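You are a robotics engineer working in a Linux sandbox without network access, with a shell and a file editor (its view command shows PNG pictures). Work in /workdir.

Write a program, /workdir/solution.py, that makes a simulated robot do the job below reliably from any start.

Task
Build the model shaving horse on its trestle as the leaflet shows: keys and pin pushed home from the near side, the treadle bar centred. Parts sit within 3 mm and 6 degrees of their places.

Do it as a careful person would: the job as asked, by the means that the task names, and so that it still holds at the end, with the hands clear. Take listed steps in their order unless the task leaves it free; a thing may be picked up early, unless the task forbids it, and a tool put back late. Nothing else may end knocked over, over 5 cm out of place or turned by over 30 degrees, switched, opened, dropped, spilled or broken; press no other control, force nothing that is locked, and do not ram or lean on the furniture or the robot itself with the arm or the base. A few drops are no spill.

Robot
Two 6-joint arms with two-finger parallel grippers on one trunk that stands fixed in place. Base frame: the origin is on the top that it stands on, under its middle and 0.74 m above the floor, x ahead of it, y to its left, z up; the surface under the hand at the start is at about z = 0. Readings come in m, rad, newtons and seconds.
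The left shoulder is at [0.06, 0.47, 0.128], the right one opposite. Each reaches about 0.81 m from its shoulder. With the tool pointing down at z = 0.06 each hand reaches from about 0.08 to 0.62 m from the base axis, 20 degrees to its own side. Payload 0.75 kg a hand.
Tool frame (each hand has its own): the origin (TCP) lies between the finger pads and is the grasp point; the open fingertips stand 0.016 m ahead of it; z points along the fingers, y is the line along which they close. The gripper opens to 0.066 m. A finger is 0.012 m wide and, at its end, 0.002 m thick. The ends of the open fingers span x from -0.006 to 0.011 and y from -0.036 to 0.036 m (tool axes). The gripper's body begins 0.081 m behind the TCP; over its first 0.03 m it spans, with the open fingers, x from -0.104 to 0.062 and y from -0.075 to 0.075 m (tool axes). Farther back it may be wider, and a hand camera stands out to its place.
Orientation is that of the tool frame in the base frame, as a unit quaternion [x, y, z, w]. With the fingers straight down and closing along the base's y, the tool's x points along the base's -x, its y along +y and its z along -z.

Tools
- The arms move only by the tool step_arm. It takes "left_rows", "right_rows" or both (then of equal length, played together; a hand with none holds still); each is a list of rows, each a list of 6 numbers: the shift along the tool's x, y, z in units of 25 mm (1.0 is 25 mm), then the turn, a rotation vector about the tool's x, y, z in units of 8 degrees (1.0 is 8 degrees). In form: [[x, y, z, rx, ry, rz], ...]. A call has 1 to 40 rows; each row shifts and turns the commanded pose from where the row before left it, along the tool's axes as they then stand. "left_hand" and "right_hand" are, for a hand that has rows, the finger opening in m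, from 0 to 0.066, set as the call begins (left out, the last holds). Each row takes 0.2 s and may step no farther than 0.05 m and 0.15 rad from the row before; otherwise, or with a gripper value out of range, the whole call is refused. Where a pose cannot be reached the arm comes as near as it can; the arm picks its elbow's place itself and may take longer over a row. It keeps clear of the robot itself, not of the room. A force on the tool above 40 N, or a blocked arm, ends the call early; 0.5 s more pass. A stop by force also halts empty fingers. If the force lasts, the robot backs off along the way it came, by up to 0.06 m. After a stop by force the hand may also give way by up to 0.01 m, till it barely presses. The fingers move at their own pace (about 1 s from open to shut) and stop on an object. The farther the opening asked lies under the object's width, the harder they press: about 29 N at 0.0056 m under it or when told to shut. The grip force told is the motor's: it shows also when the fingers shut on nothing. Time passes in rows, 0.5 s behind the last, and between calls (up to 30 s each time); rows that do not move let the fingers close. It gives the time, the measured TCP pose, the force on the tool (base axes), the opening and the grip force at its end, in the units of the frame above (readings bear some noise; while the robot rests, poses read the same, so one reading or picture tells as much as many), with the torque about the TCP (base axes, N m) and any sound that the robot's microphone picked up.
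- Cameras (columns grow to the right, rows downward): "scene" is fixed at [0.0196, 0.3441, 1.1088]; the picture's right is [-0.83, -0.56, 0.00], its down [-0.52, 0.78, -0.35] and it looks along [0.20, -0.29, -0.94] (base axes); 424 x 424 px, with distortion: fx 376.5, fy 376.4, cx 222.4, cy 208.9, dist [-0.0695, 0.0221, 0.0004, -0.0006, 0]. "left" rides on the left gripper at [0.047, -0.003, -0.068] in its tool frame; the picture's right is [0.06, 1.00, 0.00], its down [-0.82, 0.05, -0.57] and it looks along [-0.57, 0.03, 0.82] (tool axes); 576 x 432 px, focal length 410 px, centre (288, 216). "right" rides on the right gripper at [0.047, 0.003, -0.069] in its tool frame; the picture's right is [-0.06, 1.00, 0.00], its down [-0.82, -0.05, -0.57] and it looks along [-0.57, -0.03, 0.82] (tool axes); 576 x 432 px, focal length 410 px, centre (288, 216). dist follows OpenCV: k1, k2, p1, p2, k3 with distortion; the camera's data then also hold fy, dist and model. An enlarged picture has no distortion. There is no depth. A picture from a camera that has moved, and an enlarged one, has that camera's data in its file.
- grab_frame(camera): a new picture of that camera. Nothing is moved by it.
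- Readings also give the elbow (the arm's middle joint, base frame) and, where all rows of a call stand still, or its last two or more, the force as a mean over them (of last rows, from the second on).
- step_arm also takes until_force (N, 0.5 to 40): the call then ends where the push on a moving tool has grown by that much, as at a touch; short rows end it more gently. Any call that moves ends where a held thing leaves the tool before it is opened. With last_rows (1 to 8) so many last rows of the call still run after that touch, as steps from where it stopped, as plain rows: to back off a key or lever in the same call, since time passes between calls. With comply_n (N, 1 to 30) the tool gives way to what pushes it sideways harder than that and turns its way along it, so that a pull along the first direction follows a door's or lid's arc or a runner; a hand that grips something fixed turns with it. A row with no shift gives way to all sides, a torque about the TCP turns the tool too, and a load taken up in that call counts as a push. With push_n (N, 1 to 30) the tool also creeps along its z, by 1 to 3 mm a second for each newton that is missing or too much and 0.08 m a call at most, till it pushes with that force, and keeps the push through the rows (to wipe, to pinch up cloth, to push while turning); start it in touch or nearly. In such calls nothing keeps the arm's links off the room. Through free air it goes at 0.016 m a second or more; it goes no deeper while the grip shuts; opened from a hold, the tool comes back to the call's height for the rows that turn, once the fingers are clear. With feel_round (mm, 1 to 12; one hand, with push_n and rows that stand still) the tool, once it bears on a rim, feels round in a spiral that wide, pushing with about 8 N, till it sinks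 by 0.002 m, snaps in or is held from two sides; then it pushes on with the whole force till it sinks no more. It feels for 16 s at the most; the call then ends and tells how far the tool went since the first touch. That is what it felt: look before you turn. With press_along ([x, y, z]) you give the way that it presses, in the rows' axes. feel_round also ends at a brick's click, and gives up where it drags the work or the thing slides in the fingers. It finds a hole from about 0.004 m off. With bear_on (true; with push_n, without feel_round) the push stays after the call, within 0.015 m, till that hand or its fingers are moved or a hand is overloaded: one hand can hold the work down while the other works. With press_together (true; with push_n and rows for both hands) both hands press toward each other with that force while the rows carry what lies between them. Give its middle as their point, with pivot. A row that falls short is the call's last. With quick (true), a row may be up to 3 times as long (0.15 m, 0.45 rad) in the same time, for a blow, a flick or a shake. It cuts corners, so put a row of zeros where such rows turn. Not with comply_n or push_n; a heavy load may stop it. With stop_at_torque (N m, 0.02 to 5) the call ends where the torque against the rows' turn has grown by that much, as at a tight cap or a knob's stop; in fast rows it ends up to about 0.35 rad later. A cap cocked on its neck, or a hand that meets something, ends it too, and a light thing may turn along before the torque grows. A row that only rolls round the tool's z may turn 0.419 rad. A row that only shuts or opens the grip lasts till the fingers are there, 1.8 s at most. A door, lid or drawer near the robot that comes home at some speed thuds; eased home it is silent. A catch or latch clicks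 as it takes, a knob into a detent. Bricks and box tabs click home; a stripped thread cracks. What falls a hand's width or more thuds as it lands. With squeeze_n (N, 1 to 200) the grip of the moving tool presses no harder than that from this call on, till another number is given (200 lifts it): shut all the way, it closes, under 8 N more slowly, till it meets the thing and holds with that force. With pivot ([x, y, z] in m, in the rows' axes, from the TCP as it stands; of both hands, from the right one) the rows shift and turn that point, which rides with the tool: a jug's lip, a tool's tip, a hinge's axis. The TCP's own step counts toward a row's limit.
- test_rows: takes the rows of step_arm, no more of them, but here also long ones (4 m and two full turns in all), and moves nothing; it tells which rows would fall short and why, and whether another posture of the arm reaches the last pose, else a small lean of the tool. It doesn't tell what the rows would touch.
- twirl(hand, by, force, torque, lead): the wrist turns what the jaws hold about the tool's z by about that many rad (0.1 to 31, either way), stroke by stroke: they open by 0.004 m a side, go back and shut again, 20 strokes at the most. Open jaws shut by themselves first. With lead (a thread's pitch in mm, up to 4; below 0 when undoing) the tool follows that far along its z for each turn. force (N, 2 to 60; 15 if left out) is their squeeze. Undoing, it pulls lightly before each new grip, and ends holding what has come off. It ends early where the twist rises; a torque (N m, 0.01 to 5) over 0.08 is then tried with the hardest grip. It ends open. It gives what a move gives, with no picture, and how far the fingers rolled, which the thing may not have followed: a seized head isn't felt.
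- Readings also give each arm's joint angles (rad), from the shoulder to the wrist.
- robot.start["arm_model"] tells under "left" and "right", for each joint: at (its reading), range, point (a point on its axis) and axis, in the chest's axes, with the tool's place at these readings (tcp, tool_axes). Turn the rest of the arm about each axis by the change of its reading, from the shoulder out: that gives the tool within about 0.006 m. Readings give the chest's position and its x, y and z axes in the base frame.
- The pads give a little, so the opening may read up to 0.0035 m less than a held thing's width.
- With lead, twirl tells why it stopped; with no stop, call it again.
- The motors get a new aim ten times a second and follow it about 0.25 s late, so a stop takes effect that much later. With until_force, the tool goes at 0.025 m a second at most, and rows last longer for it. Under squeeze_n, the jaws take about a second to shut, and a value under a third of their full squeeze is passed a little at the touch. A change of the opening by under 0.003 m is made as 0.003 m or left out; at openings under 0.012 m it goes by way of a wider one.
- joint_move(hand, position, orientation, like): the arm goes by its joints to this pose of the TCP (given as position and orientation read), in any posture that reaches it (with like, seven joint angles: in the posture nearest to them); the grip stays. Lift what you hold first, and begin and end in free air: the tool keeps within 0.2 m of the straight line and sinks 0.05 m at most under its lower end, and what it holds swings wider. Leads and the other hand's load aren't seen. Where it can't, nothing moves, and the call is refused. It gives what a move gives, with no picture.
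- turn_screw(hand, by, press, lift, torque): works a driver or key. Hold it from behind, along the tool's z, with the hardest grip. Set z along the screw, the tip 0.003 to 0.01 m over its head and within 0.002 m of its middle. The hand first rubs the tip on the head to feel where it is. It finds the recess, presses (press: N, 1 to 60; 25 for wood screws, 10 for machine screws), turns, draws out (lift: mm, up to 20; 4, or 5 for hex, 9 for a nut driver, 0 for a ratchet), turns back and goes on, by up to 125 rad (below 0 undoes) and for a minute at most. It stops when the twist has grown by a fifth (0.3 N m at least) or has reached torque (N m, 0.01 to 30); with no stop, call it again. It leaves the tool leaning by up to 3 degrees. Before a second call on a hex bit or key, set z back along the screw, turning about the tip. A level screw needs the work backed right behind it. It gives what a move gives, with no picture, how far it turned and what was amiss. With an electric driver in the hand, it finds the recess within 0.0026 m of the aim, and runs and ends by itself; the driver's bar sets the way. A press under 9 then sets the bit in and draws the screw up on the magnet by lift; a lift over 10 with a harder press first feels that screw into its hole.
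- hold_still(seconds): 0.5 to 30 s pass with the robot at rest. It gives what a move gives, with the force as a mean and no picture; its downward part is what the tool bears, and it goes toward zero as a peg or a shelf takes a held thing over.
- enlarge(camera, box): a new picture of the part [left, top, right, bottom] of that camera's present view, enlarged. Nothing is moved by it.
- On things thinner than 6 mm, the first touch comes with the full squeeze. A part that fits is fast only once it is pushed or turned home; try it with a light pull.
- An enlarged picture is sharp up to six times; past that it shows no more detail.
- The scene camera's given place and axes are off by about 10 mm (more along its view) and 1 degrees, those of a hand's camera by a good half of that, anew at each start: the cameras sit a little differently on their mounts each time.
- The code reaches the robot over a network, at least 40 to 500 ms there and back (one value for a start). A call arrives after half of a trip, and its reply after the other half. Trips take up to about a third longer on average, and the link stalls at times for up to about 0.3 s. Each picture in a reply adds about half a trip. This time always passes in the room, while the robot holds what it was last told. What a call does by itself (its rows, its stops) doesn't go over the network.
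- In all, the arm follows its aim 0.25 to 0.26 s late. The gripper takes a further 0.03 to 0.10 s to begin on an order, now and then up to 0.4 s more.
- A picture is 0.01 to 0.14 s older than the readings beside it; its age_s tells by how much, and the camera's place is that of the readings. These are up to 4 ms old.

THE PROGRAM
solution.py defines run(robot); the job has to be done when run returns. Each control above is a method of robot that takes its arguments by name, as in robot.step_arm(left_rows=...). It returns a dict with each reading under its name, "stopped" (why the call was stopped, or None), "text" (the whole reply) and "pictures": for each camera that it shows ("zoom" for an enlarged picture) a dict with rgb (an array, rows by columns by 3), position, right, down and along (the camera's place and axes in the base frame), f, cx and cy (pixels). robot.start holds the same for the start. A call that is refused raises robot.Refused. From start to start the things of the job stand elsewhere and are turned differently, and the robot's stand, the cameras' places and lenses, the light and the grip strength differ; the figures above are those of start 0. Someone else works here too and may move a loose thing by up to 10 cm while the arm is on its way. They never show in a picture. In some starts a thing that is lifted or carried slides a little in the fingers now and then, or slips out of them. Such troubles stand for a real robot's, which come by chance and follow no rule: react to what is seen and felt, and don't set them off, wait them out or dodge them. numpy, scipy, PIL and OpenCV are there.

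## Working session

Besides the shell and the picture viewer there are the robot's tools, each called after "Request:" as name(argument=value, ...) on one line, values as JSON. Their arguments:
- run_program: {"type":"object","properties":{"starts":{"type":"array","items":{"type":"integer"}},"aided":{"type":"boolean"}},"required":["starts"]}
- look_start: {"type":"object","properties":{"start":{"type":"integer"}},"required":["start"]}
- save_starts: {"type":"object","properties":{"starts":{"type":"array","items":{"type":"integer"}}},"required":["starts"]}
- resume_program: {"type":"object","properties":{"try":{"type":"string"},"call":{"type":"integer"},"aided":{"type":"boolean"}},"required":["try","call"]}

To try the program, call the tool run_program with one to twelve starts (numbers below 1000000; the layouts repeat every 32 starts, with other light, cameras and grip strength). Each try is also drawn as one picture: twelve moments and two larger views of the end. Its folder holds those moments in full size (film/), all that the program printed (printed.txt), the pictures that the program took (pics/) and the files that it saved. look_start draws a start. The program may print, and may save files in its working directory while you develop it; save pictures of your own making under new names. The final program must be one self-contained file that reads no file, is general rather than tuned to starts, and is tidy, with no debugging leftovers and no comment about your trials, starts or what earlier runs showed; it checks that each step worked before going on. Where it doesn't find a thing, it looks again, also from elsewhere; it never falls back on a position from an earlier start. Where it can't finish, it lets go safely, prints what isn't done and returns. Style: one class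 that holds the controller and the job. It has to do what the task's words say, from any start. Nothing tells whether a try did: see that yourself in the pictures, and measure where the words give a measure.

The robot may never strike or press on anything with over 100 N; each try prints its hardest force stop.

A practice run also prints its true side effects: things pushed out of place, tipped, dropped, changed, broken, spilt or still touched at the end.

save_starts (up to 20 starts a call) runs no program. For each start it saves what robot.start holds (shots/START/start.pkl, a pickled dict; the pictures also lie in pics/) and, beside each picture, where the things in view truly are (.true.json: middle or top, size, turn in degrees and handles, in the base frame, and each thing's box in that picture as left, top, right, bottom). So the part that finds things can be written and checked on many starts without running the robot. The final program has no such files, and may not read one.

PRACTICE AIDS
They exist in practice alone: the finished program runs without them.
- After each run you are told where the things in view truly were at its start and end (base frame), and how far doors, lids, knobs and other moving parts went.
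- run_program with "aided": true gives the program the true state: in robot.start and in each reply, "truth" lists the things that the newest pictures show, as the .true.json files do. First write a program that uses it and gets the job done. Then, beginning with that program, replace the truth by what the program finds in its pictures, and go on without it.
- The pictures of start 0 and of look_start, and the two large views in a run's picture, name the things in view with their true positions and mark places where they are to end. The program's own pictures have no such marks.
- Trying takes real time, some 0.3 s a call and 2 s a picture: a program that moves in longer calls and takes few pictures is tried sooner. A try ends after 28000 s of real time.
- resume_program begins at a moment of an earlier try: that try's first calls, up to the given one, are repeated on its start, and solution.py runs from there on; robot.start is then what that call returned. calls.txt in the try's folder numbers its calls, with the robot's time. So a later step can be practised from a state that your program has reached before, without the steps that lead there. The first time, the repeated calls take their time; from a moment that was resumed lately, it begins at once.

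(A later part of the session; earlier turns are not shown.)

```bash
cd /workdir; cat src/i_measure.py src/j_work.py
```

```text
    # ------------------------------------------------------------ measuring hands, parts and the model against each other

    @staticmethod
    def unsure(view, scale=1.0):
        """A view whose camera may be off by as much as its arm may."""
        return changed(view, freedoms=[freedom(view.tool[:3, 3], 3 * MM * view.doubt * scale, 1 * DEG * view.doubt * scale)])

    @staticmethod
    def adopt(view):
        """Fix an arm by how far its camera was found to be off."""
        view.arm.fix, view.arm.doubt = moved(view.fix, *view.freedoms), TRACKED

    def grip_freedom(self, arm, scale=1.0):
        tool = self.tool(arm)
        return freedom(tool[:3, 3], np.multiply([2, 0.6, 2], MM * scale), np.multiply([1, 2.5, 1], DEG * scale), tool[:3, :3])

    def locate(self, thing, view, frame):
        """Fit a resting part near a pose to a view; the result also holds the fitted view, and tells if the part is there."""
        model, view = thing.kind.model, self.unsure(view)
        level = min(np.abs(frame[2, :3] - rest[2, :3]).max() for rest in thing.kind.rests) < 0.06 or len(thing.kind.same) > 2
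        rest = resting_freedom(model, frame, 3 * MM, 3 * DEG, 0.5 * MM, (0.5 if level else 3) * DEG)
        result = best_fit([view], [body(model, frame, rest)], self.solids([thing]))
        fitted = changed(view, frame=moved(view.frame, *view.freedoms))
        colour = agreement([(fitted, self.signs([fitted], [thing])[0])], model, result.frames[0])
        return changed(result, view=view, colour=colour, there=colour > (-0.2 if result.share > 0.7 else 0.25) and result.share > 0.4)

    def fit_grip(self, arm, view, gain=-1.0):
        """Measure how a part lies in a hand, from that hand's own view, if more of it is then matched by some gain."""
        others, best = self.solids([arm.load]), None

        def held(scale):
            return [body(arm.load.kind.model, view.tool @ arm.grip, self.grip_freedom(arm, scale))]

        for scale, count in ((1, 2), (4, 6)):
            result = best_fit([view], held(scale), others, count=count)
            best = result if best is None or result.merit > 1.05 * best.merit else best
            if best.share >= arm.grip_share:
                break
        arm.grip_share = min(0.9 * best.share, 0.7)
        if best.share > fit([view], held(0.05), others, spread=0.9).share + gain:
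            arm.grip = inverse(view.tool) @ best.frames[0]

    def assembly(self, scale):
        """Bodies for the trestle, which may have moved, and the parts that are built, each at its seat and with its play."""
        frame = self.trestle.frame
        bodies = {0: body(TRESTLE.model, frame, resting_freedom(TRESTLE.model, frame, 1 * MM * scale, 0.3 * DEG * scale))}
        for number, step in enumerate(LEAFLET_STEPS, 1):
            if self.in_place(number):
                part, parent = self.parts[number], bodies[step.on]
                frame = parent.frame @ step.seat @ step.kind.same[part.stroke.home]
                last = parent.frame @ inverse(self.parts[step.on].frame) @ part.frame
                play = freedom((frame @ step.pivot)[:3, 3], step.play[:3], step.play[3:], parent.frame[:3, :3])
                play.amounts = np.clip(np.linalg.pinv(play.basis) @ twist_between(frame @ step.pivot, last @ step.pivot), -3, 3)
                bodies[number] = body(step.kind.model, frame, *parent.freedoms, play)
        return list(bodies.values())

    def fit_cameras(self, views, bodies, others):
        """Fit the cameras of views, one after the other, to what is built; tells whether all recognised it."""
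        return all([best_fit(views[:k + 1], bodies, others, freedoms_of([view, *bodies])).hits[-1].sum() > 25
                    for k, view in enumerate(views)])

    def measure(self, thing, views):
        """Fit the arms, what is built and a part that is held or in its hole to views; tells whether all was recognised.

        The first view is from the hand at work.
        """
        arm, bodies = views[0].arm, self.assembly(max(view.doubt for view in views))
        views = [self.unsure(view) for view in views]
        if arm.load:
            self.fit_grip(arm, views[0], 0.1)
        if not self.fit_cameras(views[bool(arm.load):], bodies, self.solids(self.built)):
            return False
        others = self.solids(self.built + [thing] * bool(arm.load))
        if arm.load:
            slip = self.grip_freedom(arm, 0.6 if thing.depth > thing.stroke.step.gate - 10 * MM else 0.3)
            bodies.append(body(thing.kind.model, views[0].tool @ arm.grip, *views[0].freedoms, slip))
            best_fit(views, bodies, others, bodies[-1].freedoms, 4)
        result = fit(views, bodies, others)
        if min(result.share, result.shares[-1] if arm.load else 1) < 0.4:
            return False
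        for view in views:
            self.adopt(view)
        for each, frame in zip([*self.built, thing], result.frames):
            each.frame = frame
        if arm.load:
            arm.grip = inverse(self.tool(arm)) @ thing.frame
        return bool(arm.load) or self.find_depth(thing, [changed(view, frame=moved(view.frame, *view.freedoms)) for view in views])

    def find_depth(self, thing, views):
        """Slide a part along its hole, to where views show it; tells whether they do."""
        step, others, results = thing.stroke.step, self.solids([thing]), []
        play = np.maximum(2 * step.play, np.r_[step.way ** 2 * 5 * MM, 0, 0, 0])
        for depth in [thing.depth, *np.arange(0, step.borne + 10 * MM, 14 * MM)]:
            frame = self.on_way(thing.stroke, depth, 0.0)
            loose = freedom(place(frame, step.kind.model.middle), play[:3], play[3:], self.parts[step.on].frame[:3, :3])
            views = [changed(view, freedoms=[lens_freedom(view, 0.2 * MM, 0.05 * DEG)]) for view in views]
            results.append(best_fit(views, [body(step.kind.model, frame, loose)], others, count=2))
            results[-1].depth = self.depth_of(thing.stroke, results[-1].frames[0])
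        best = max(results, key=lambda each: each.merit - min(abs(each.depth - thing.depth) / (4 * MM), 3) - 9 * (each.depth < -6 * MM))
        if best.share > 0.45:
            thing.frame, thing.depth = best.frames[0], best.depth
        return best.share > 0.45

    def both_views(self, arm, focus):
        """The view from the hand at work, and a close one from the hand that looks on."""
        return [self.look(arm), self.look(self.other(arm), focus, WINDOW)]

    def measure_load(self, arm, post, twice):
        """Measure a held part, if wished or needed from both stands of the arm that looks on; tells whether all was recognised."""
        onlooker, arm.doubt = self.other(arm), max(arm.doubt, 0.7 * twice)
        views = self.both_views(arm, post.focus)
        if not twice and self.measure(arm.load, views):
            return True
        post.stands.reverse()
        if self.travel(onlooker, post.stands[0]):
            views.append(self.look(onlooker, post.focus, WINDOW))
        return any(self.measure(arm.load, chosen) for chosen in (views, views[::2], views[:2]) if len(chosen) > 1)

    def examine(self, thing):
        """Measure a part in its hole from where it is seen well; tells whether it is there."""
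        middle, out = place(thing.frame, thing.kind.model.middle), self.way_out(thing.stroke.step, 1)
        middle = middle + out * max(0.0, 20 * MM * (thing.kind is PIN))
        first = self.arms[(int(middle[1] < 0) + thing.failures) % 2]
        for arm, swings in ((first, (1.0, -1.0)), (self.other(first), (1.0, -1.0)), (first, (0.0,))):
            if arm is not first:
                self.find_trestle()
            self.park(self.other(arm))
            side = yaw_of(self.trestle.frame) + np.pi / 2 - self.heading(arm, middle)
            if (self.watch(arm, middle, (20 if thing.kind is BAR else 50) * DEG, 0.24, np.add(swings, side), subject=thing)
                    and self.measure(thing, [self.look(arm, middle, thing.kind.model.radius + 35 * MM)])):
                return True
        return False

    def insight(self, view, thing, frame, focus):
        """How much a view tells of a part at a pose with regard to what is built, as information on a twist at the focus."""
        scene = [(thing.kind.model, frame), *[(each.kind.model, each.frame) for each in self.built]]
        others, sums = self.solids([thing, *self.built]), np.zeros((2, 6, 6)) + np.eye(6) / (5 * MM) ** 2
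        for k, (model, frame) in enumerate(scene):
            edges = visible_edges(view, model, frame, [*scene[:k], *scene[k + 1:], *others], 12)
            rows = np.einsum('ni,nij->nj', edges.across, pixel_rates(view, edges.points, freedom(focus, 1, 20)))
            sums[min(k, 1)] += rows.T @ (rows * (edges.weight * edges.say)[:, None]) / 2
        sight = focus - view.frame[:3, 3]
        bias = block_diag(np.outer(sight, sight) * 0.015 ** 2, -skew(unit(sight)) @ skew(unit(sight)) * (0.35 * MM) ** 2)
        return inverse(inverse(sums).sum(0) + bias + np.eye(6) * (0.1 * MM) ** 2)

    def look_on(self, worker, thing, focus, poses):
        """Choose two stands from which the free arm's camera best shows a held part meet its place, and go to one.

        They keep clear of the part's poses. Gives the point watched and the stands, or None.
        """
        arm, tools = self.other(worker), poses @ inverse(worker.grip)
        postures = np.r_[joints_for(worker.chain, np.r_[tools, tools[-1:] @ RETREAT]), worker.joints[None]]
        centres, radii = self.balls(worker, postures[np.isfinite(postures).all(1)])
        grid = np.array(list(itertools.product(np.arange(0, 360, 15) * DEG, np.array([3, 12, 24, 38, 55]) * DEG,
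                                               (0.17, 0.23, 0.31, 0.42), np.arange(-150, 181, 30) * DEG)))
        numbers, cameras, stands = self.viewpoints(arm, focus, grid, (centres.reshape(-1, 3), np.tile(radii, len(centres))), GLANCES)
        costs = (2 * grid[numbers, 2] + 0.02 / joint_room(stands) - 2 * np.sum(cameras[:, :3, 2] * unit(focus - cameras[:, :3, 3]), 1)
                 + thing.failures * self.random.uniform(0, 0.3, len(numbers)))
        order = np.argsort(costs)
        order = order[np.unique(numbers[order] // 48, return_index=True)[1]]
        lens, gains = lens_of(self.robot.start['pictures'][arm.name]), np.zeros((2, len(order), 6, 6))
        for (stage, frame), (slot, k) in itertools.product(enumerate(poses[1:]), enumerate(order)):
            view = Record(frame=cameras[k], balls=arm_balls(worker.chain, postures[1 + stage], HAND_BALLS),
                          blockers=[(fingers(worker.gap), tools[1 + stage]), (fingers(WIDE_OPEN), cameras[k] @ inverse(arm.mount))], **lens)
            view.focal = grid[numbers[k], 2] * lens['centre'][1] / WINDOW
            view.centre = 2 * view.centre - project(view, focus)[0]
            gains[stage, slot] = self.insight(view, thing, frame, focus)
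        costs, stands = costs[order], stands[order]
        both = gains[:, :, None] + gains[:, None] + np.eye(6) / (3 * MM) ** 2
        costs = (np.tensordot([0.7, 0.3], np.log(np.trace(inverse(both), axis1=-2, axis2=-1)), 1) + (costs + costs[:, None]) / 2
                 + 0.03 * np.abs(stands - stands[:, None]).sum(2))
        for _ in range(4 * bool(len(order))):
            first, second = np.unravel_index(costs.argmin(), costs.shape)
            if self.travel(arm, stands[first], WIDE_OPEN):
                return Record(focus=focus, stands=list(stands[[first, second]]))
            costs[first] = costs[:, first] = np.inf
        return None

    # ------------------------------------------------------------ handling parts

    def holds(self, arm):
        """Whether a hand still has its part; if not, the part counts as lost below it."""
        if arm.load and arm.gap < 0.4 * arm.width:
            frame = self.tool(arm) @ arm.grip
            arm.load.frame, arm.load.state = shifted(frame, -place(frame, arm.load.kind.model.corners)[:, 2].min() * Z), 'lost'
            arm.load = None
            self.set_fingers(arm, opening_for(arm.width))
        return bool(arm.load)

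    def sight(self, arm, thing):
        """Measure a part against the hand that comes for it; tells whether it is where it was."""
        view, before = self.look(arm), thing.frame
        if thing.state == 'started':
            return self.measure(thing, [view])
        result = self.locate(thing, view, thing.frame)
        if result.there:
            thing.frame = result.frames[0]
            self.adopt(result.view)
        else:
            thing.state = 'lost'
        return result.there and gap_between(before, thing.frame)[0] < 12 * MM

    def reach_for(self, arm, thing, anchor, tool, opening):
        """Bring open fingers round a part, to a pose in the frame of an anchor; tells whether they are there."""
        self.park(self.other(arm))
        if not (self.travel(arm, joints_for(arm.chain, anchor.frame @ tool @ RETREAT), opening) and self.sight(arm, thing)):
            return False
        way = (anchor.frame @ tool)[:3, 2]
        if (self.settle(arm, anchor.frame @ tool @ at(z=-25), way, 1.8 * MM) and self.glide(arm, anchor.frame @ tool @ at(z=-5))
                and self.sight(arm, thing) and self.settle(arm, anchor.frame @ tool, way, tries=2)):
            return True
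        self.withdraw(arm)
        return False

    def pick(self, arm, thing, grip):
        """Take a part with a grip, and lift it if it is loose; tells whether it is then in the hand."""
        tool, arm.width = grip.tools[0], grip.widths[0]
        if not self.reach_for(arm, thing, thing, tool, opening_for(arm.width)):
            return False
        if not (self.squeeze(arm) and -5 * MM < arm.gap - arm.width < 4 * MM):
            self.set_fingers(arm, opening_for(arm.width))
            self.withdraw(arm)
            return False
        arm.grip = inverse(self.tool(arm)) @ thing.frame
        arm.grip = shifted(arm.grip, -place(arm.grip, tool[:3, 3])[1] * Y)
        arm.load, arm.grip_share, loose, thing.state = thing, 0.7, thing.state == 'loose', 'held'
        if loose:
            self.glide(arm, shifted(self.tool(arm), LIFT))
        if self.holds(arm):
            self.fit_grip(arm, self.look(arm))
        return self.holds(arm)

    def withdraw(self, arm):
        self.relax(arm)
        self.glide(arm, self.tool(arm) @ RETREAT)

    def release(self, arm, state):
        """Let go of a part that is borne by something, and draw the hand back."""
        self.relax(arm)
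        arm.load.frame, arm.load.state = self.tool(arm) @ arm.grip, state
        arm.load = None
        self.set_fingers(arm, opening_for(arm.width))
        self.withdraw(arm)

    def put_down(self, arm, legs=()):
        """Lay a held part on the table, if possible where one of the legs can take it up."""
        thing = arm.load
        held = (arm, grip_set([inverse(arm.grip)], [arm.width], [0.0]))
        self.park(self.other(arm))
        for height in np.multiply([0, 0, 4, 8, 15, 30], MM):
            spots, grips = self.free_spots(thing, height), grips_on(thing.kind.name)
            for choices in ([[leg] for leg in legs], [[(each, grips)] for each in self.arms], [[]]):
                cost, spot, _ = min([(np.inf, None, None)] + [self.best_spot(thing, spots, [held, *more]) for more in choices],
                                    key=lambda result: result[0])
                if np.isfinite(cost):
                    break
            if spot is not None and self.travel(arm, joints_for(arm.chain, shifted(spot, LIFT) @ inverse(arm.grip))):
                if self.holds(arm):
                    self.fit_grip(arm, self.look(arm))
                    self.settle(arm, shifted(spot, 10 * MM * Z) @ inverse(arm.grip), -Z, 2.5 * MM)
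                    self.glide(arm, shifted(spot, -4 * MM * Z) @ inverse(arm.grip), 3 * MM)
                if self.holds(arm):
                    self.release(arm, 'loose')
                    thing.frame = pose(np.r_[thing.frame[:2, 3], spot[2, 3] - height], spot[:3, :3])
            if not self.holds(arm):
                return

    # ------------------------------------------------------------ fitting parts

    def on_way(self, stroke, depth, rise=1.0):
        """The pose that a stroke's part should have at a depth."""
        step = stroke.step
        rise = rise * step.rise * np.clip(depth / step.gate, 0, 1) * Z
        return shifted(self.homes(step)[stroke.home], self.way_out(step, stroke.side) * depth + rise)

    def depth_of(self, stroke, frame):
        tip = stroke.step.kind.tip
        return (place(frame, tip) - place(self.on_way(stroke, 0), tip)) @ self.way_out(stroke.step, stroke.side)

    def progress(self, thing):
        """A part's depth, and how far its tip and its bearing are off its way."""
        depth, tip = self.depth_of(thing.stroke, thing.frame), thing.kind.tip
        wanted = self.on_way(thing.stroke, depth)
        return depth, np.linalg.norm(place(thing.frame, tip) - place(wanted, tip)), gap_between(thing.frame, wanted)[1]

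    def line_up(self, arm):
        """Bring the free arm to its post, and the held part before its hole; gives that post, or None."""
        thing, stroke, step = arm.load, arm.load.stroke, arm.load.stroke.step
        focus = place(self.homes(step)[0], thing.kind.tip) + self.way_out(step, stroke.side) * step.watched
        if thing.depth == np.inf:
            first = [shifted(self.on_way(stroke, step.gate + STANDOFF), HEADROOM), self.on_way(stroke, step.gate + HOVER)]
            if not (self.park(arm) or self.holds(arm)):
                return None
        else:
            first = [self.on_way(stroke, thing.depth)] * 2
        post = self.look_on(arm, thing, focus, np.array([*first, self.on_way(stroke, stroke.end)]))
        ready = post and (thing.depth < np.inf or self.travel(arm, joints_for(arm.chain, first[0] @ inverse(arm.grip))))
        return post if ready else None

    def insert(self, arm, post):
        """Work the held part along its way to its stroke's end, measuring it after each move; tells whether it got there."""
        thing, stroke, step = arm.load, arm.load.stroke, arm.load.stroke.step
        way = -self.way_out(step, stroke.side)
        probe, stride, beyond = np.multiply((5, 9, 1.5) if step.level else (7, 15, 4), MM)
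        seated = stroke.end == 0 and thing.kind is not BAR and thing.kind is not KEY
        within = 3 * MM if stroke.end or thing.kind is KEY else min(0.7 * step.home, 2 * MM)
        tolerance, stalls, start, goal = 0.7 * MM, 0, np.inf, np.inf

        def tool_for(depth):
            return self.on_way(stroke, depth) @ inverse(arm.grip)

        for _ in range(50):
            twice = goal == np.inf and start > step.gate - 3 * MM
            if stalls > 7 or not (self.holds(arm) and self.measure_load(arm, post, twice)):
                return False
            depth, astray, askew = self.progress(thing)
            if (goal < 0 and depth < within) if seated else abs(depth - stroke.end) < within:
                return True
            goal = max(goal, stroke.end)
            stalled = goal < np.inf and depth > goal + 0.6 * np.clip(start - goal, 0, 8 * MM)
            thing.depth, stalls, start, goal = depth, stalls + stalled, depth, np.inf
            deepest = -beyond * (1 + stalls / 3) if seated else stroke.end + 1 * MM * (thing.kind is KEY)
            outside = depth > step.gate - (3 if stalled else 2) * MM
            if stalled and stalls % 2:
                goal = max(depth - probe, deepest)
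                going = self.wiggle(arm, tool_for(goal), way, (2 + stalls / 3) * MM)
            elif outside and (stalled or depth > step.gate + 2 * HOVER or astray + 0.02 * askew > tolerance):
                tolerance, going = tolerance + 0.07 * MM, True
                if abs(depth - step.gate - HOVER) > HOVER:
                    going = self.approach(arm, tool_for(step.gate + 3 * HOVER), way, not stalled)
                going = going and self.settle(arm, tool_for(step.gate + HOVER), way, 0.9 * MM)
            elif outside:
                tolerance, goal = 0.7 * MM, step.gate - probe
                going = self.glide(arm, shifted(self.tool(arm), way * (depth - goal)), 3 * MM)
            elif stalled or depth < stroke.end:
                going = self.glide(arm, tool_for(max(depth + 4 * MM * stalled, stroke.end + 1 * MM)), 3 * MM)
            else:
                goal = max(depth - stride * np.clip(2 - astray / HOVER, 0.35, 1), deepest)
                going = self.glide(arm, tool_for(goal), 3 * MM)
            stalls += 2 * (not going)
        return False

    def carry_out(self, arm):
        """Insert the held part, let it go and measure it; if it will not go in, lay it down again."""
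        thing, stroke, step = arm.load, arm.load.stroke, arm.load.stroke.step
        for _ in range(2):
            post = self.line_up(arm)
            arrived = post is not None and self.insert(arm, post)
            if not self.holds(arm):
                return
            thing.frame, thing.failures = self.tool(arm) @ arm.grip, thing.failures + (not arrived)
            thing.depth, astray, _ = self.progress(thing)
            if arrived or (astray < 20 * MM and thing.depth < step.borne):
                self.release(arm, 'started')
                return self.check(thing, self.both_views(arm, place(thing.frame, thing.kind.tip)), thing.kind is not KEY)
            if astray < 20 * MM and thing.depth < step.gate + 2 * HOVER:
                self.glide(arm, shifted(self.tool(arm), self.way_out(step, stroke.side) * (step.gate + 3 * HOVER - thing.depth)))
            thing.depth = np.inf
        self.put_down(arm)

    def pinch(self, key):
        """Press a key home with one finger on its head and one behind its tenon; tells whether there is room for that."""
        tenon = self.parts[key.stroke.step.on]
        middle = pose((0, -10 * MM, key.stroke.step.seat[2, 3] + 5.6 * MM))
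        tools = [middle @ turned(Y, lean) @ pose(rotation=hand_axes(heading)) @ pose(-FINGER_TIP * Z)
                 for lean in np.arange(-24, 25, 4) for heading in (0, np.pi)]
        grips = grip_set(tools, [WIDE_OPEN] * len(tools), np.zeros(len(tools)))
        costs = np.array([self.grip_costs(arm, key, grips, tenon.frame[None], np.zeros(3))[0] for arm in self.arms])
        hand, best = np.unravel_index(self.cheapest(costs.ravel(), key), costs.shape)
        if not np.isfinite(costs.min()):
            return False
        arm = self.arms[hand]
        if self.reach_for(arm, key, tenon, tools[best], WIDE_OPEN):
            self.set_fingers(arm, PINCH_GAP - min(key.pinches, 3) * MM)
            key.depth, key.pinches = np.clip(arm.gap - PINCH_GAP - 1 * MM, 0, key.depth), key.pinches + 1
            self.set_fingers(arm, arm.gap + 20 * MM)
            self.withdraw(arm)
            self.check(key, [self.look(arm)])
        key.failures += key.state != 'built'
        key.pinches *= key.state != 'built'
        return True

    def check(self, part, views, finished=True):
        """See how a part that was let go sits, and count it as built if it is in its place."""
        if not ((views and self.measure(part, views)) or self.examine(part)):
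            part.state = 'lost'
            return
        step, (depth, astray, askew) = part.stroke.step, self.progress(part)
        if finished and abs(depth) < step.home and astray < 1.8 * MM + 2 * step.play[0] and askew < 5 * DEG + step.play[4]:
            part.state = 'built'

    # ------------------------------------------------------------ the job

    def advance(self, number):
        """Make one attempt at a step: take a part, and put it in or lay it down better."""
        step, thing = LEAFLET_STEPS[number - 1], self.parts[number]
        if thing and thing.state == 'started':
            if thing.kind is KEY and thing.depth < 11 * MM and self.pinch(thing):
                return
            plan = self.plan_onward(thing, step)
        else:
            parts = [thing for thing in self.things if thing.kind is step.kind and thing.state in ('loose', 'lost')]
            for thing in parts:
                if thing.state == 'lost':
                    self.search(thing)
            known = [thing for thing in parts if thing.frame is not None] or [thing for thing in parts[:1] if self.search(thing)]
            if not known:
                return
            strokes = self.first_strokes(known[0], step)
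            thing = known[0] if len(known) == 1 else min(known, key=lambda each: self.plan(each, strokes).cost + 3 * each.failures)
            self.parts[number], thing.depth = thing, np.inf
            if not self.inspect(thing):
                thing.state = 'lost'
                return
            plan = self.plan(thing, strokes)
        if not (np.isfinite(plan.cost) and self.pick(plan.arm, thing, plan.grip)):
            thing.failures += 1
            if thing.state == 'started':
                self.check(thing, None)
        elif plan.stroke:
            thing.stroke = plan.stroke
            self.carry_out(plan.arm)
        else:
            self.put_down(plan.arm, self.finishing_legs(thing, strokes))

    def in_place(self, number):
        return self.parts[number] is not None and self.parts[number].state == 'built'

    def build(self, number):
        """Do one step of the leaflet; tells whether its part is in place."""
        for _ in range(12):
            if self.in_place(number) or any(arm.load for arm in self.arms):
                break
            troubles = sum(thing.failures for thing in self.things)
            self.advance(number)
            if sum(thing.failures for thing in self.things) > troubles:
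                self.find_trestle()
        return self.in_place(number)

    def review(self):
        """Measure again all that later work may have shaken loose; tells whether it is still in place."""
        for part in self.built[1:]:
            if any(part.kind is kind for kind in (KEY, PIN, BAR, PAD)):
                part.state = 'started'
                self.check(part, None)
        return len(self.built) == len(self.parts)

    def run(self):
        numbers = range(1, len(self.parts))
        for _ in range(4 * self.explore()):
            if not all(self.build(number) for number in numbers) or self.review():
                break
        for arm in self.arms:
            if arm.load:
                self.put_down(arm)
            self.park(arm)
        missing = [LEAFLET_STEPS[number - 1].kind.name for number in numbers if not self.in_place(number)]
        print('Not in place: ' + ', '.join(missing) + '.' if missing else 'The shaving horse is built.')


def run(robot):
    HorseBuilder(robot).run()
```

```bash
cd /workdir; cat src/f_class.py src/h_plan.py
```

```text
# ---------------------------------------------------------------- the controller and the job

class HorseBuilder:
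    """Drives both arms, keeps track of where everything is, and builds the model."""

    def __init__(self, robot):
        self.robot = robot
        self.random = np.random.default_rng(0)
        self.arms = [self.new_arm(name, side) for name, side in zip(HANDS, (-1, 1))]
        self.things = [Record(kind=each, frame=None, state='loose', failures=0, pinches=0) for each in KIT]
        self.trestle = self.things[0]
        self.trestle.state = 'built'
        self.parts = [self.trestle] + [None] * len(LEAFLET_STEPS)
        self.walls = np.array([0.62, 0.555])
        self.unexplored = [box((0.2, -2, 0), (2, 2, 0.2)), box((-1, -0.33, 0), (2, 0.33, 0.2)),
                           box((0.49, -2, 0), (2, 0.2, 0.27))]
        self.take_readings(robot.start, True)

    @property
    def built(self):
        return [part for part in self.parts if part and part.state == 'built']

    # ------------------------------------------------------------ moving

    def new_arm(self, name, side):
        drawn = Record(side=side, base=pose((0.06, -side * 0.47, 0.128)), offsets=np.zeros(6), flange=np.eye(4))
        arm = Record(name=name, side=side, drawn=drawn, chain=changed(drawn, flange=at(x=3.3)), fix=np.eye(4),
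                     doubt=1.0, load=None, way=np.ones(6), slack=np.zeros((2, 6)))
        arm.mount = inverse(read_tool(self.robot.start, name) @ arm.chain.flange) @ make_view(
            self.robot.start['pictures'][name]).frame
        return arm

    def take_readings(self, reply, reset):
        for arm in self.arms:
            tool, joints = read_tool(reply, arm.name), np.array(reply[f'{arm.name}_joint angles'])[JOINT_SLOTS]
            rates, miss = tool_rates(arm.drawn, joints)[:3], tool[:3, 3] - tool_at(arm.drawn, joints)[:3, 3]
            arm.joints = joints + rates.T @ np.linalg.solve(rates @ rates.T + 0.04 * np.eye(3), miss)
            arm.gap, arm.reading = reply[f'{arm.name}_finger_gap'], list(reply[f'{arm.name}_joint angles'])
            if reset:
                arm.command, arm.aim = tool, arm.joints

    @staticmethod
    def tool(arm):
        """Where an arm's tool truly is, as far as is known."""
        return arm.fix @ tool_at(arm.chain, arm.joints)

    @staticmethod
    def posture(arm, tool):
        return joints_for(arm.chain, inverse(arm.fix) @ tool)

    def other(self, arm):
        return self.arms[arm is self.arms[0]]

    @staticmethod
    def lag(arm, joints):
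        """By how much friction and weight leave each joint off its command, the way that it last moved."""
        reach = np.linalg.norm(place(inverse(arm.drawn.base) @ tool_at(arm.drawn, joints), -0.08 * Z)[:2])
        return np.where(arm.way < 0, *arm.slack + [[0.003, 0.012 + 0.06 * reach, 0.015, 0.003, 0.003, 0.003],
                                                   [-0.003, 0.002, -0.004, -0.003, -0.003, -0.003]])

    @staticmethod
    def learn_lag(arm, start):
        """Take what an arm in free air lacks of its aim, coming from a posture, as a lesson about its joints' friction."""
        miss = np.clip(arm.joints - arm.aim, -0.02, 0.02)
        telling = ((arm.joints - start) * arm.way > 0.0015) | (miss * arm.way < 0)
        miss *= np.clip(np.abs(miss) / 0.006, 0.5, 0.9) * telling
        arm.slack = np.clip(arm.slack + miss * [arm.way < 0, arm.way > 0], -0.03, 0.03)
        arm.aim = arm.aim + miss

    def follow(self, arm, postures, opening=None, rest=2, **options):
        """Lead an arm through postures, one to a row, allowing for its joints' friction; gives why it stopped."""
        rows = []
        for joints in postures:
            change = joints - arm.aim
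            arm.way = np.where(np.abs(change) > 1e-4, np.sign(change), arm.way)
            arm.aim = joints
            twist = twist_between(arm.command, tool_at(arm.drawn, joints - self.lag(arm, joints)))
            count = int(max(np.linalg.norm(twist[:3]) / 0.049, np.linalg.norm(twist[3:]) / 0.147)) + 1
            for _ in range(count):
                back = arm.command[:3, :3].T
                rows.append(np.r_[back @ twist[:3] / 0.025, back @ twist[3:] / (8 * DEG)] / count)
                arm.command = nudged(arm.command, twist / count)
        rows += [np.zeros(6)] * rest
        if opening is not None:
            options[f'{arm.name}_hand'] = float(np.clip(opening, 0, WIDE_OPEN))
        for batch in np.array_split(rows, (len(rows) + 39) // 40):
            reply = self.robot.step_arm(**{f'{arm.name}_rows': batch.tolist()}, **options)
            self.take_readings(reply, bool(reply['stopped']))
            if reply['stopped']:
                return reply['stopped']
            if 'out of reach' in reply['text']:
                self.renew_command(arm)
                return 'out of reach'
        return None

    def glide(self, arm, tool, pace=0.008):
        """Move a tool straight to a pose, by what it lacks of it; tells whether nothing stopped it."""
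        start = self.tool(arm)
        twist = twist_between(start, tool)
        count = int(max(np.linalg.norm(twist[:3]) / pace, np.linalg.norm(twist[3:]) / 0.04)) + 1
        changes = self.posture(arm, np.array([nudged(start, twist * (k + 1) / count) for k in range(count)])) - arm.joints
        if not np.abs(changes).max() < 1.5:
            return False
        changes[:, (np.abs(changes).max(0) < 0.0015) & (changes[-1] * arm.way < 0)] = 0
        return not self.follow(arm, arm.joints + np.clip(arm.aim - arm.joints, -0.004, 0.004) + changes)

    def approach(self, arm, tool, way, free=True):
        """Back off a little and come to a pose along a way, so that the joints' friction acts the same each time."""
        goal = self.posture(arm, tool)
        run = goal - self.posture(arm, shifted(tool, -5 * MM * way))
        if not np.abs(np.r_[run, goal - arm.joints]).max() < 0.5:
            return False
        run = np.sign(np.where(np.abs(run) > 0.001, run, arm.way)) * np.maximum(np.abs(run), RUN_UP)
        for postures in (line_of(arm.joints, goal - run, 0.02), goal - run * np.linspace(0.75, 0, 4)[:, None]):
            start = arm.joints
            if self.follow(arm, postures):
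                return False
            if free:
                self.learn_lag(arm, start)
        return True

    def settle(self, arm, tool, way, within=1.2 * MM, tries=4):
        """Come to a pose in free air along a way, and again if the joints' friction leaves too much over."""
        for _ in range(tries):
            if not self.approach(arm, tool, way):
                return False
            if gap_between(self.tool(arm), tool)[0] < within:
                break
        return True

    def wiggle(self, arm, tool, way, radius):
        """Press toward a pose while circling about it, so that a part finds its way past a rim."""
        shares = np.linspace(0, 1, 25)
        offsets = spin(way, 6 * np.pi * shares) @ unit(np.cross(way, X + Y + Z)) * radius * np.sin(np.pi * shares)[:, None]
        postures = self.posture(arm, shifted(tool, offsets))
        return np.abs(postures - arm.joints).max() < 0.5 and not self.follow(arm, postures)

    def relax(self, arm):
        """Stop pressing on whatever holds an arm up."""
        arm.aim = arm.joints
        self.follow(arm, [arm.joints])

    def set_fingers(self, arm, opening):
        self.follow(arm, [], opening, 7)

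    def squeeze(self, arm):
        """Shut the fingers, gently till they touch and then firmly; tells whether nothing stopped them."""
        stopped = self.follow(arm, [], 0.0, 9, squeeze_n=7)
        return not (self.follow(arm, [], None if stopped else 0.0, 3, squeeze_n=200) or stopped)

    def renew_command(self, arm):
        """Command an arm to where it is, so that its command, which drifts with each row, is known again."""
        arm.aim, command = arm.joints, tool_at(arm.drawn, arm.joints - self.lag(arm, arm.joints))
        try:
            reply = self.robot.joint_move(hand=arm.name, position=command[:3, 3].tolist(), like=arm.reading,
                                          orientation=Rotation.from_matrix(command[:3, :3]).as_quat().tolist())
        except self.robot.Refused:
            return
        arm.command = command
        self.take_readings(reply, bool(reply['stopped']))

    def standing(self, without=()):
        """The things whose places are known and that are not in a hand."""
        return [thing for thing in self.things
                if thing.frame is not None and thing.state != 'held' and not any(thing is t for t in without)]

    def obstacles(self, without=(), snug=False):
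        """Boxes for the room, the robot's fixed parts and the things that stand about; snug has the built ones on their seats."""
        front, left = self.walls
        boxes = [box((-2, -2, -1), (2, 2, -1.5 * MM)), box((front, -2, 0), (2, 2, 2)), box((-2, left, 0), (2, 2, 2)),
                 box((-0.02, -0.02, 0), (0.02, 0.02, 1)), box((-0.05, -0.05, 0), (0.05, 0.05, 0.07)),
                 box((0.35, -2, 0), (2, -0.62, 0.3)), box((-1, -2, 0), (2, -0.6, 0.06)), *self.unexplored]
        for base in (arm.drawn.base for arm in self.arms):
            boxes += [box(-0.108 * Z, -0.108 * Z, base, 0.119), box(-0.1 * Z, -0.013 * Z, base, 0.065),
                      box((-0.2, -0.06, -0.128), (0, 0.06, -0.045), base)]
        for thing in self.standing(without):
            seated = snug and thing.state == 'built' and thing is not self.trestle
            frame = self.homes(thing.stroke.step)[thing.stroke.home] if seated else thing.frame
            boxes += [box(*ends, frame) for ends in thing.kind.model.bounds]
        return boxes

    @staticmethod
    def tool_balls(arm):
        """Balls that cover a hand and what it holds, in the tool's frame."""
        balls = [HAND_BALLS, finger_balls(arm.gap)]
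        if arm.load:
            balls.append(np.c_[place(arm.grip, arm.load.kind.balls[:, :3]), arm.load.kind.balls[:, 3]])
        return np.concatenate(balls)

    def balls(self, arm, joints=None):
        return arm_balls(arm.chain, arm.joints if joints is None else joints, self.tool_balls(arm))

    def travel(self, arm, goal, opening=None):
        """Take an arm to a posture through free air; tells whether it got there."""
        boxes, balls, beside = self.obstacles(), self.tool_balls(arm), self.balls(self.other(arm))
        if opening is not None:
            balls = np.r_[balls, finger_balls(opening)]
        ends = np.array([arm.joints, goal])
        if joint_room(goal) < -0.01:
            return False
        if opening is None and np.abs(goal - arm.joints).max() < 0.04:
            return True
        rooms = free_room(arm.chain, ends, balls, boxes, beside)

        def is_free(postures):
            nearness = np.abs(postures[:, None] - ends).max(-1)
            wanted = np.minimum(0.025, (rooms - 0.003 + 0.06 * nearness).min(1))
            return (free_room(arm.chain, postures, balls, boxes, beside) > wanted) & (wrist_radius(postures) > 0.1)

        path = find_path(arm.joints, goal, is_free, self.random)
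        if path is None:
            return False
        arm.slack, arm.fix, arm.doubt = arm.slack / 2, np.eye(4), 1.0
        self.renew_command(arm)
        if self.follow(arm, np.concatenate([line_of(a, b, 0.08) for a, b in zip([arm.joints] + path, path)]), opening):
            return False
        self.learn_lag(arm, ([ends[0]] + path)[-2])
        return True

    def park(self, arm):
        return self.travel(arm, joints_for(arm.chain, pose((0.33, -arm.side * 0.38, 0.33), hand_axes(arm.side * 20 * DEG, 25 * DEG))))

    # ------------------------------------------------------------ looking

    def look(self, arm, point=None, radius=None):
        """A view from an arm's camera, enlarged to a ball round a point if one is given."""
        camera = self.tool(arm) @ arm.mount
        if point is None:
            picture = self.robot.grab_frame(camera=arm.name)['pictures'][arm.name]
        else:
            whole = Record(frame=camera, **lens_of(self.robot.start['pictures'][arm.name]))
            pixel, depth = project(whole, point)
            half = np.clip(radius / depth * whole.focal / whole.size[1], 1 / 12, 0.5) * whole.size
            pixel = np.clip(pixel, half, whole.size - half)
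            picture = self.robot.enlarge(camera=arm.name, box=[int(v) for v in (*(pixel - half), *(pixel + half))])
            picture = picture['pictures']['zoom']
        return self.placed(changed(make_view(picture), arm=arm, arms=[changed(each) for each in self.arms]))

    def placed(self, view):
        """A view with its camera and both hands where the arms' models put them when it was taken."""
        then = [changed(each, chain=arm.chain) for each, arm in zip(view.arms, self.arms)]
        own, other = then if view.arm is self.arms[0] else then[::-1]
        return changed(view, frame=self.tool(own) @ view.arm.mount, tool=self.tool(own), joints=own.joints, fix=own.fix, doubt=own.doubt,
                       blockers=[(fingers(each.gap), self.tool(each)) for each in then],
                       balls=arm_balls(other.chain, other.joints, HAND_BALLS))

    def viewpoints(self, arm, point, grid, beside, glances=np.eye(4)):
        """Which of the rows of heading, dip, distance and roll let an arm's camera face a point, but for some glances.

        Gives their numbers, the camera's poses and the postures.
        """
        axes = spin(Z, grid[:, 0]) @ spin(Y, grid[:, 1]) @ spin(X, grid[:, 3])
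        cameras = pose(point - axes[:, :, 0] * grid[:, 2:3], axes @ np.c_[Y, Z, X] @ spin(X, -5 * DEG))[:, None] @ glances
        postures = joints_for(arm.chain, cameras @ inverse(arm.mount))
        keep = (joint_room(postures) > 0.03) & (wrist_radius(postures) > 0.11)
        balls = np.r_[self.tool_balls(arm), finger_balls(WIDE_OPEN)]
        keep[keep] = free_room(arm.chain, postures[keep], balls, self.obstacles(), beside) > 0.025
        return np.nonzero(keep)[0], cameras[keep], postures[keep]

    def watch(self, arm, point, dip, distance, swings=(0.0,), roll=0.0, subject=None):
        """Point an arm's camera at a point, as nearly in one of the wished ways as there is room for.

        Swings are headings, counted from the arm's own toward the point. Only the subject may stand in the way.
        """
        offsets = np.array(list(itertools.product(np.arange(-60, 61, 20) * DEG, np.arange(-30, 31, 10) * DEG,
                                                  distance * np.array([0, -0.15, 0.15, 0.35]), np.arange(-150, 181, 30) * DEG)))
        grid = np.concatenate([offsets + [self.heading(arm, point) + swing, dip, distance, roll] for swing in swings])
        numbers, cameras, postures = self.viewpoints(arm, point, grid, self.balls(self.other(arm)))
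        costs = np.abs(offsets[numbers % len(offsets)]) @ [0.4, 1, 1 / distance, 0.12]
        for model, frame in self.solids([subject]) if subject else ():
            costs += thickness(model, frame, point, cameras[:, :3, 3]) > 0
        return any(self.travel(arm, postures[k], WIDE_OPEN) for k in np.argsort(costs)[:3])

    @staticmethod
    def heading(arm, point):
        return np.arctan2(*(point - arm.drawn.base[:3, 3])[1::-1])

    # ------------------------------------------------------------ choosing grips

    @staticmethod
    def ease(arm, tools, fitting=False):
        """The postures for stacks of tool poses, and for each stack a cost that is endless if it is out of reach."""
        postures = joints_for(arm.chain, tools)
        room = np.minimum(joint_room(postures), 5 * (np.nan_to_num(wrist_radius(postures)) - 0.11)).min(0)
        smooth = np.abs(postures - postures[0]).max((0, -1)) < 0.9
        stretch = np.maximum(0.95 - postures[..., 2].min(0), 0)
        costs = 0.045 / (np.abs(room) + 0.005) + 1.2 * (1 + tools[0, ..., 2, 2]) + (12 if fitting else 3) * stretch ** 2
        return postures, np.where((room > 0.012) & smooth, costs, np.inf)

    def grip_costs(self, arm, thing, grips, frames, lead, fitting=False):
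        """For each pose of a part and each grip, the cost of taking or leaving it there and carrying it by a lead."""
        tools, boxes = frames[:, None] @ grips.tools, self.obstacles([thing], fitting)
        table, chosen = np.full(tools.shape[:2], np.inf), tools[..., 2, 2] < 0.3
        chosen[chosen] = np.all(box_distances(boxes, place(tools[chosen], HAND_BALLS[[0, 6, 8, 10], :3])) > 0.018, -1)
        tools, widths = tools[chosen], np.broadcast_to(grips.widths, chosen.shape)[chosen]
        postures, costs = self.ease(arm, np.stack([tools, tools @ RETREAT, shifted(tools, lead), shifted(tools, lead / 2)]), fitting)
        for width, stage in itertools.product(np.unique(widths), range(len(postures))):
            balls = np.r_[HAND_BALLS, finger_balls(opening_for(width) if stage < 2 else width)]
            which = np.isfinite(costs) & (widths == width)
            room = free_room(arm.chain, postures[stage][which], balls, boxes, padding=6 * MM)
            costs[which] += np.where(room > 0.5 * MM, 1 * MM / (np.abs(room) + 0.5 * MM), np.inf)
        table[chosen] = costs
        return table

    def way_out(self, step, side):
        return -side * self.parts[step.on].frame[:3, :3] @ step.way

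    def homes(self, step):
        """The poses in which a step's part is in its place."""
        return self.parts[step.on].frame @ step.seat @ step.kind.same

    def stroke(self, arm, thing, step, side, start, end):
        """A move of a part from one depth, or from outside, to another; with each grip's cost and home pose."""
        grips, out = grips_on(thing.kind.name), self.way_out(step, side)
        frames = shifted(self.homes(step), out * end)
        lead = out * (step.gate + STANDOFF - end) + HEADROOM if start is None else out * (start - end)
        costs = self.grip_costs(arm, thing, grips, frames, lead, True) + grips.costs
        if start is None and step.level:
            mouths = pose(place(frames, thing.kind.tip[None]) + out * (step.watched - step.gate))
            mouths = (inverse(frames[:, None] @ grips.tools @ arm.mount) @ mouths)[..., :3, 3]
            costs += 2 * (np.abs(mouths[..., 1]) > 0.46 * mouths[..., 2])
        elif start is not None and np.isfinite(costs).any():
            costs += self.grip_costs(arm, thing, grips, shifted(frames, lead), np.zeros(3)) / 2
        return Record(arm=arm, step=step, side=side, end=end, costs=costs.min(0), homes=costs.argmin(0))

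    def first_strokes(self, thing, step):
        """The strokes that bring a part from outside either home, or to a pause from which it can be got home."""
        strokes = []
        for side in (1, -1) if step.kind is BAR else (1,):
            strokes += [self.stroke(arm, thing, step, side, None, 0.0) for arm in self.arms]
            if len(step.ends) > 1:
                rest = min(self.stroke(arm, thing, step, side, step.ends[1], 0.0).costs.min() for arm in self.arms)
                pauses = [self.stroke(arm, thing, step, side, None, step.ends[-1]) for arm in self.arms if np.isfinite(rest)]
                strokes += [changed(each, costs=each.costs + rest + 1) for each in pauses]
        return strokes

    def plan_onward(self, thing, step):
        """The plan to take a part that is partway in as far as one grip can."""
        strokes, side = [], thing.stroke.side
        for end in step.ends[(step.ends < thing.depth - 4 * MM) | (step.ends == 0)]:
            strokes += [self.stroke(arm, thing, step, side, thing.depth, end) for arm in self.arms]
            if min(each.costs.min() for each in strokes) < 5:
                break
        stroke = min(strokes, key=lambda each: each.costs.min() + 100 * each.end)
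        best = self.cheapest(stroke.costs, thing)
        thing.frame = thing.frame @ inverse(step.kind.same[thing.stroke.home]) @ step.kind.same[stroke.homes[best]]
        thing.stroke = changed(stroke, home=stroke.homes[best])
        return Record(cost=stroke.costs[best], arm=stroke.arm, grip=some_grips(grips_on(thing.kind.name), [best]),
                      stroke=thing.stroke)

    def cheapest(self, costs, thing):
        """The number of a low cost, chosen the more at random the more often the part has given trouble."""
        return np.argmin(costs + thing.failures * self.random.uniform(0, 0.5, len(costs)))

    def free_spots(self, thing, height=0.0):
        """Some poses in which a part could be let go at a height over the table, with room all round."""
        balls, count = thing.kind.balls, 12000
        x, y, yaw = self.random.uniform((0.06, -0.5, -np.pi), (0.58, 0.5, np.pi), (count, 3)).T
        rests = np.array(thing.kind.rests)[self.random.integers(len(thing.kind.rests), size=count)]
        frames = pose(np.c_[x, y, np.full(count, height)], spin(Z, yaw)) @ rests @ self.random.choice(thing.kind.same, count)
        room = box_distances(self.obstacles([thing])[1:], place(frames, balls[:, :3])) - balls[:, 3]
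        return frames[room.min(1) > 12 * MM]

    def best_spot(self, thing, spots, legs):
        """The spot that is cheapest for all the legs, each an arm and its grips: the cost, the pose and the first grip."""
        legs = [(arm, some_grips(grips, np.argsort(grips.costs)[:min(60, np.isfinite(grips.costs).sum())])) for arm, grips in legs]
        rough = np.zeros(len(spots))
        for arm, grips in legs:
            tools = spots[:, None] @ grips.tools
            costs = np.full(tools.shape[:2], np.inf)
            level = (tools[..., 2, 2] < -0.3) & (place(tools, finger_balls(0.02)[:6, :3])[..., 2].min(-1) > -3 * MM)
            costs[level] = self.ease(arm, tools[level][None])[1]
            rough = rough + (costs + grips.costs).min(1, initial=np.inf)
            spots, rough = spots[np.isfinite(rough)], rough[np.isfinite(rough)]
        if not len(spots):
            return np.inf, None, None
        spots = spots[np.argsort(rough + self.random.uniform(0, 0.8, len(rough)))[:150]]
        tables = [self.grip_costs(arm, thing, grips, spots, LIFT) + grips.costs for arm, grips in legs]
        totals = sum(table.min(1) for table in tables)
        best = totals.argmin()
        return totals[best], spots[best], some_grips(legs[0][1], [tables[0][best].argmin()])

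    def finishing_legs(self, thing, strokes):
        """Each arm with its grips, costed by the cheapest of its strokes."""
        grips = grips_on(thing.kind.name)
        return [(arm, changed(grips, costs=np.min([each.costs for each in strokes if each.arm is arm], 0))) for arm in self.arms]

    def plan(self, thing, strokes):
        """The arm and grip to take a loose part with, and its stroke if it need not be laid down and taken anew."""
        grips = grips_on(thing.kind.name)
        taking = {arm.name: self.grip_costs(arm, thing, grips, thing.frame[None], LIFT)[0] for arm in self.arms}
        stroke = min(strokes, key=lambda each: (taking[each.arm.name] + each.costs).min())
        costs = taking[stroke.arm.name] + stroke.costs
        best = self.cheapest(costs, thing)
        plans = [Record(cost=costs[best], arm=stroke.arm, grip=some_grips(grips, [best]), stroke=changed(stroke, home=stroke.homes[best]))]
        if plans[0].cost > 8:
            spots = self.free_spots(thing)
            for arm, leg in itertools.product(self.arms, self.finishing_legs(thing, strokes)):
                cost, _, grip = self.best_spot(thing, spots, [(arm, changed(grips, costs=taking[arm.name] + grips.costs)), leg])
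                plans.append(Record(cost=cost + 2, arm=arm, grip=grip, stroke=None))
        for askew, arm in itertools.product((False, True), self.arms):
            if min(each.cost for each in plans) > 22:
                grips = grips_on(thing.kind.name, askew)
                costs = self.grip_costs(arm, thing, grips, thing.frame[None], LIFT)[0] + grips.costs
                best = self.cheapest(costs, thing)
                plans.append(Record(cost=costs[best] + 16, arm=arm, grip=some_grips(grips, [best]), stroke=None))
        return min(plans, key=lambda each: each.cost)
```

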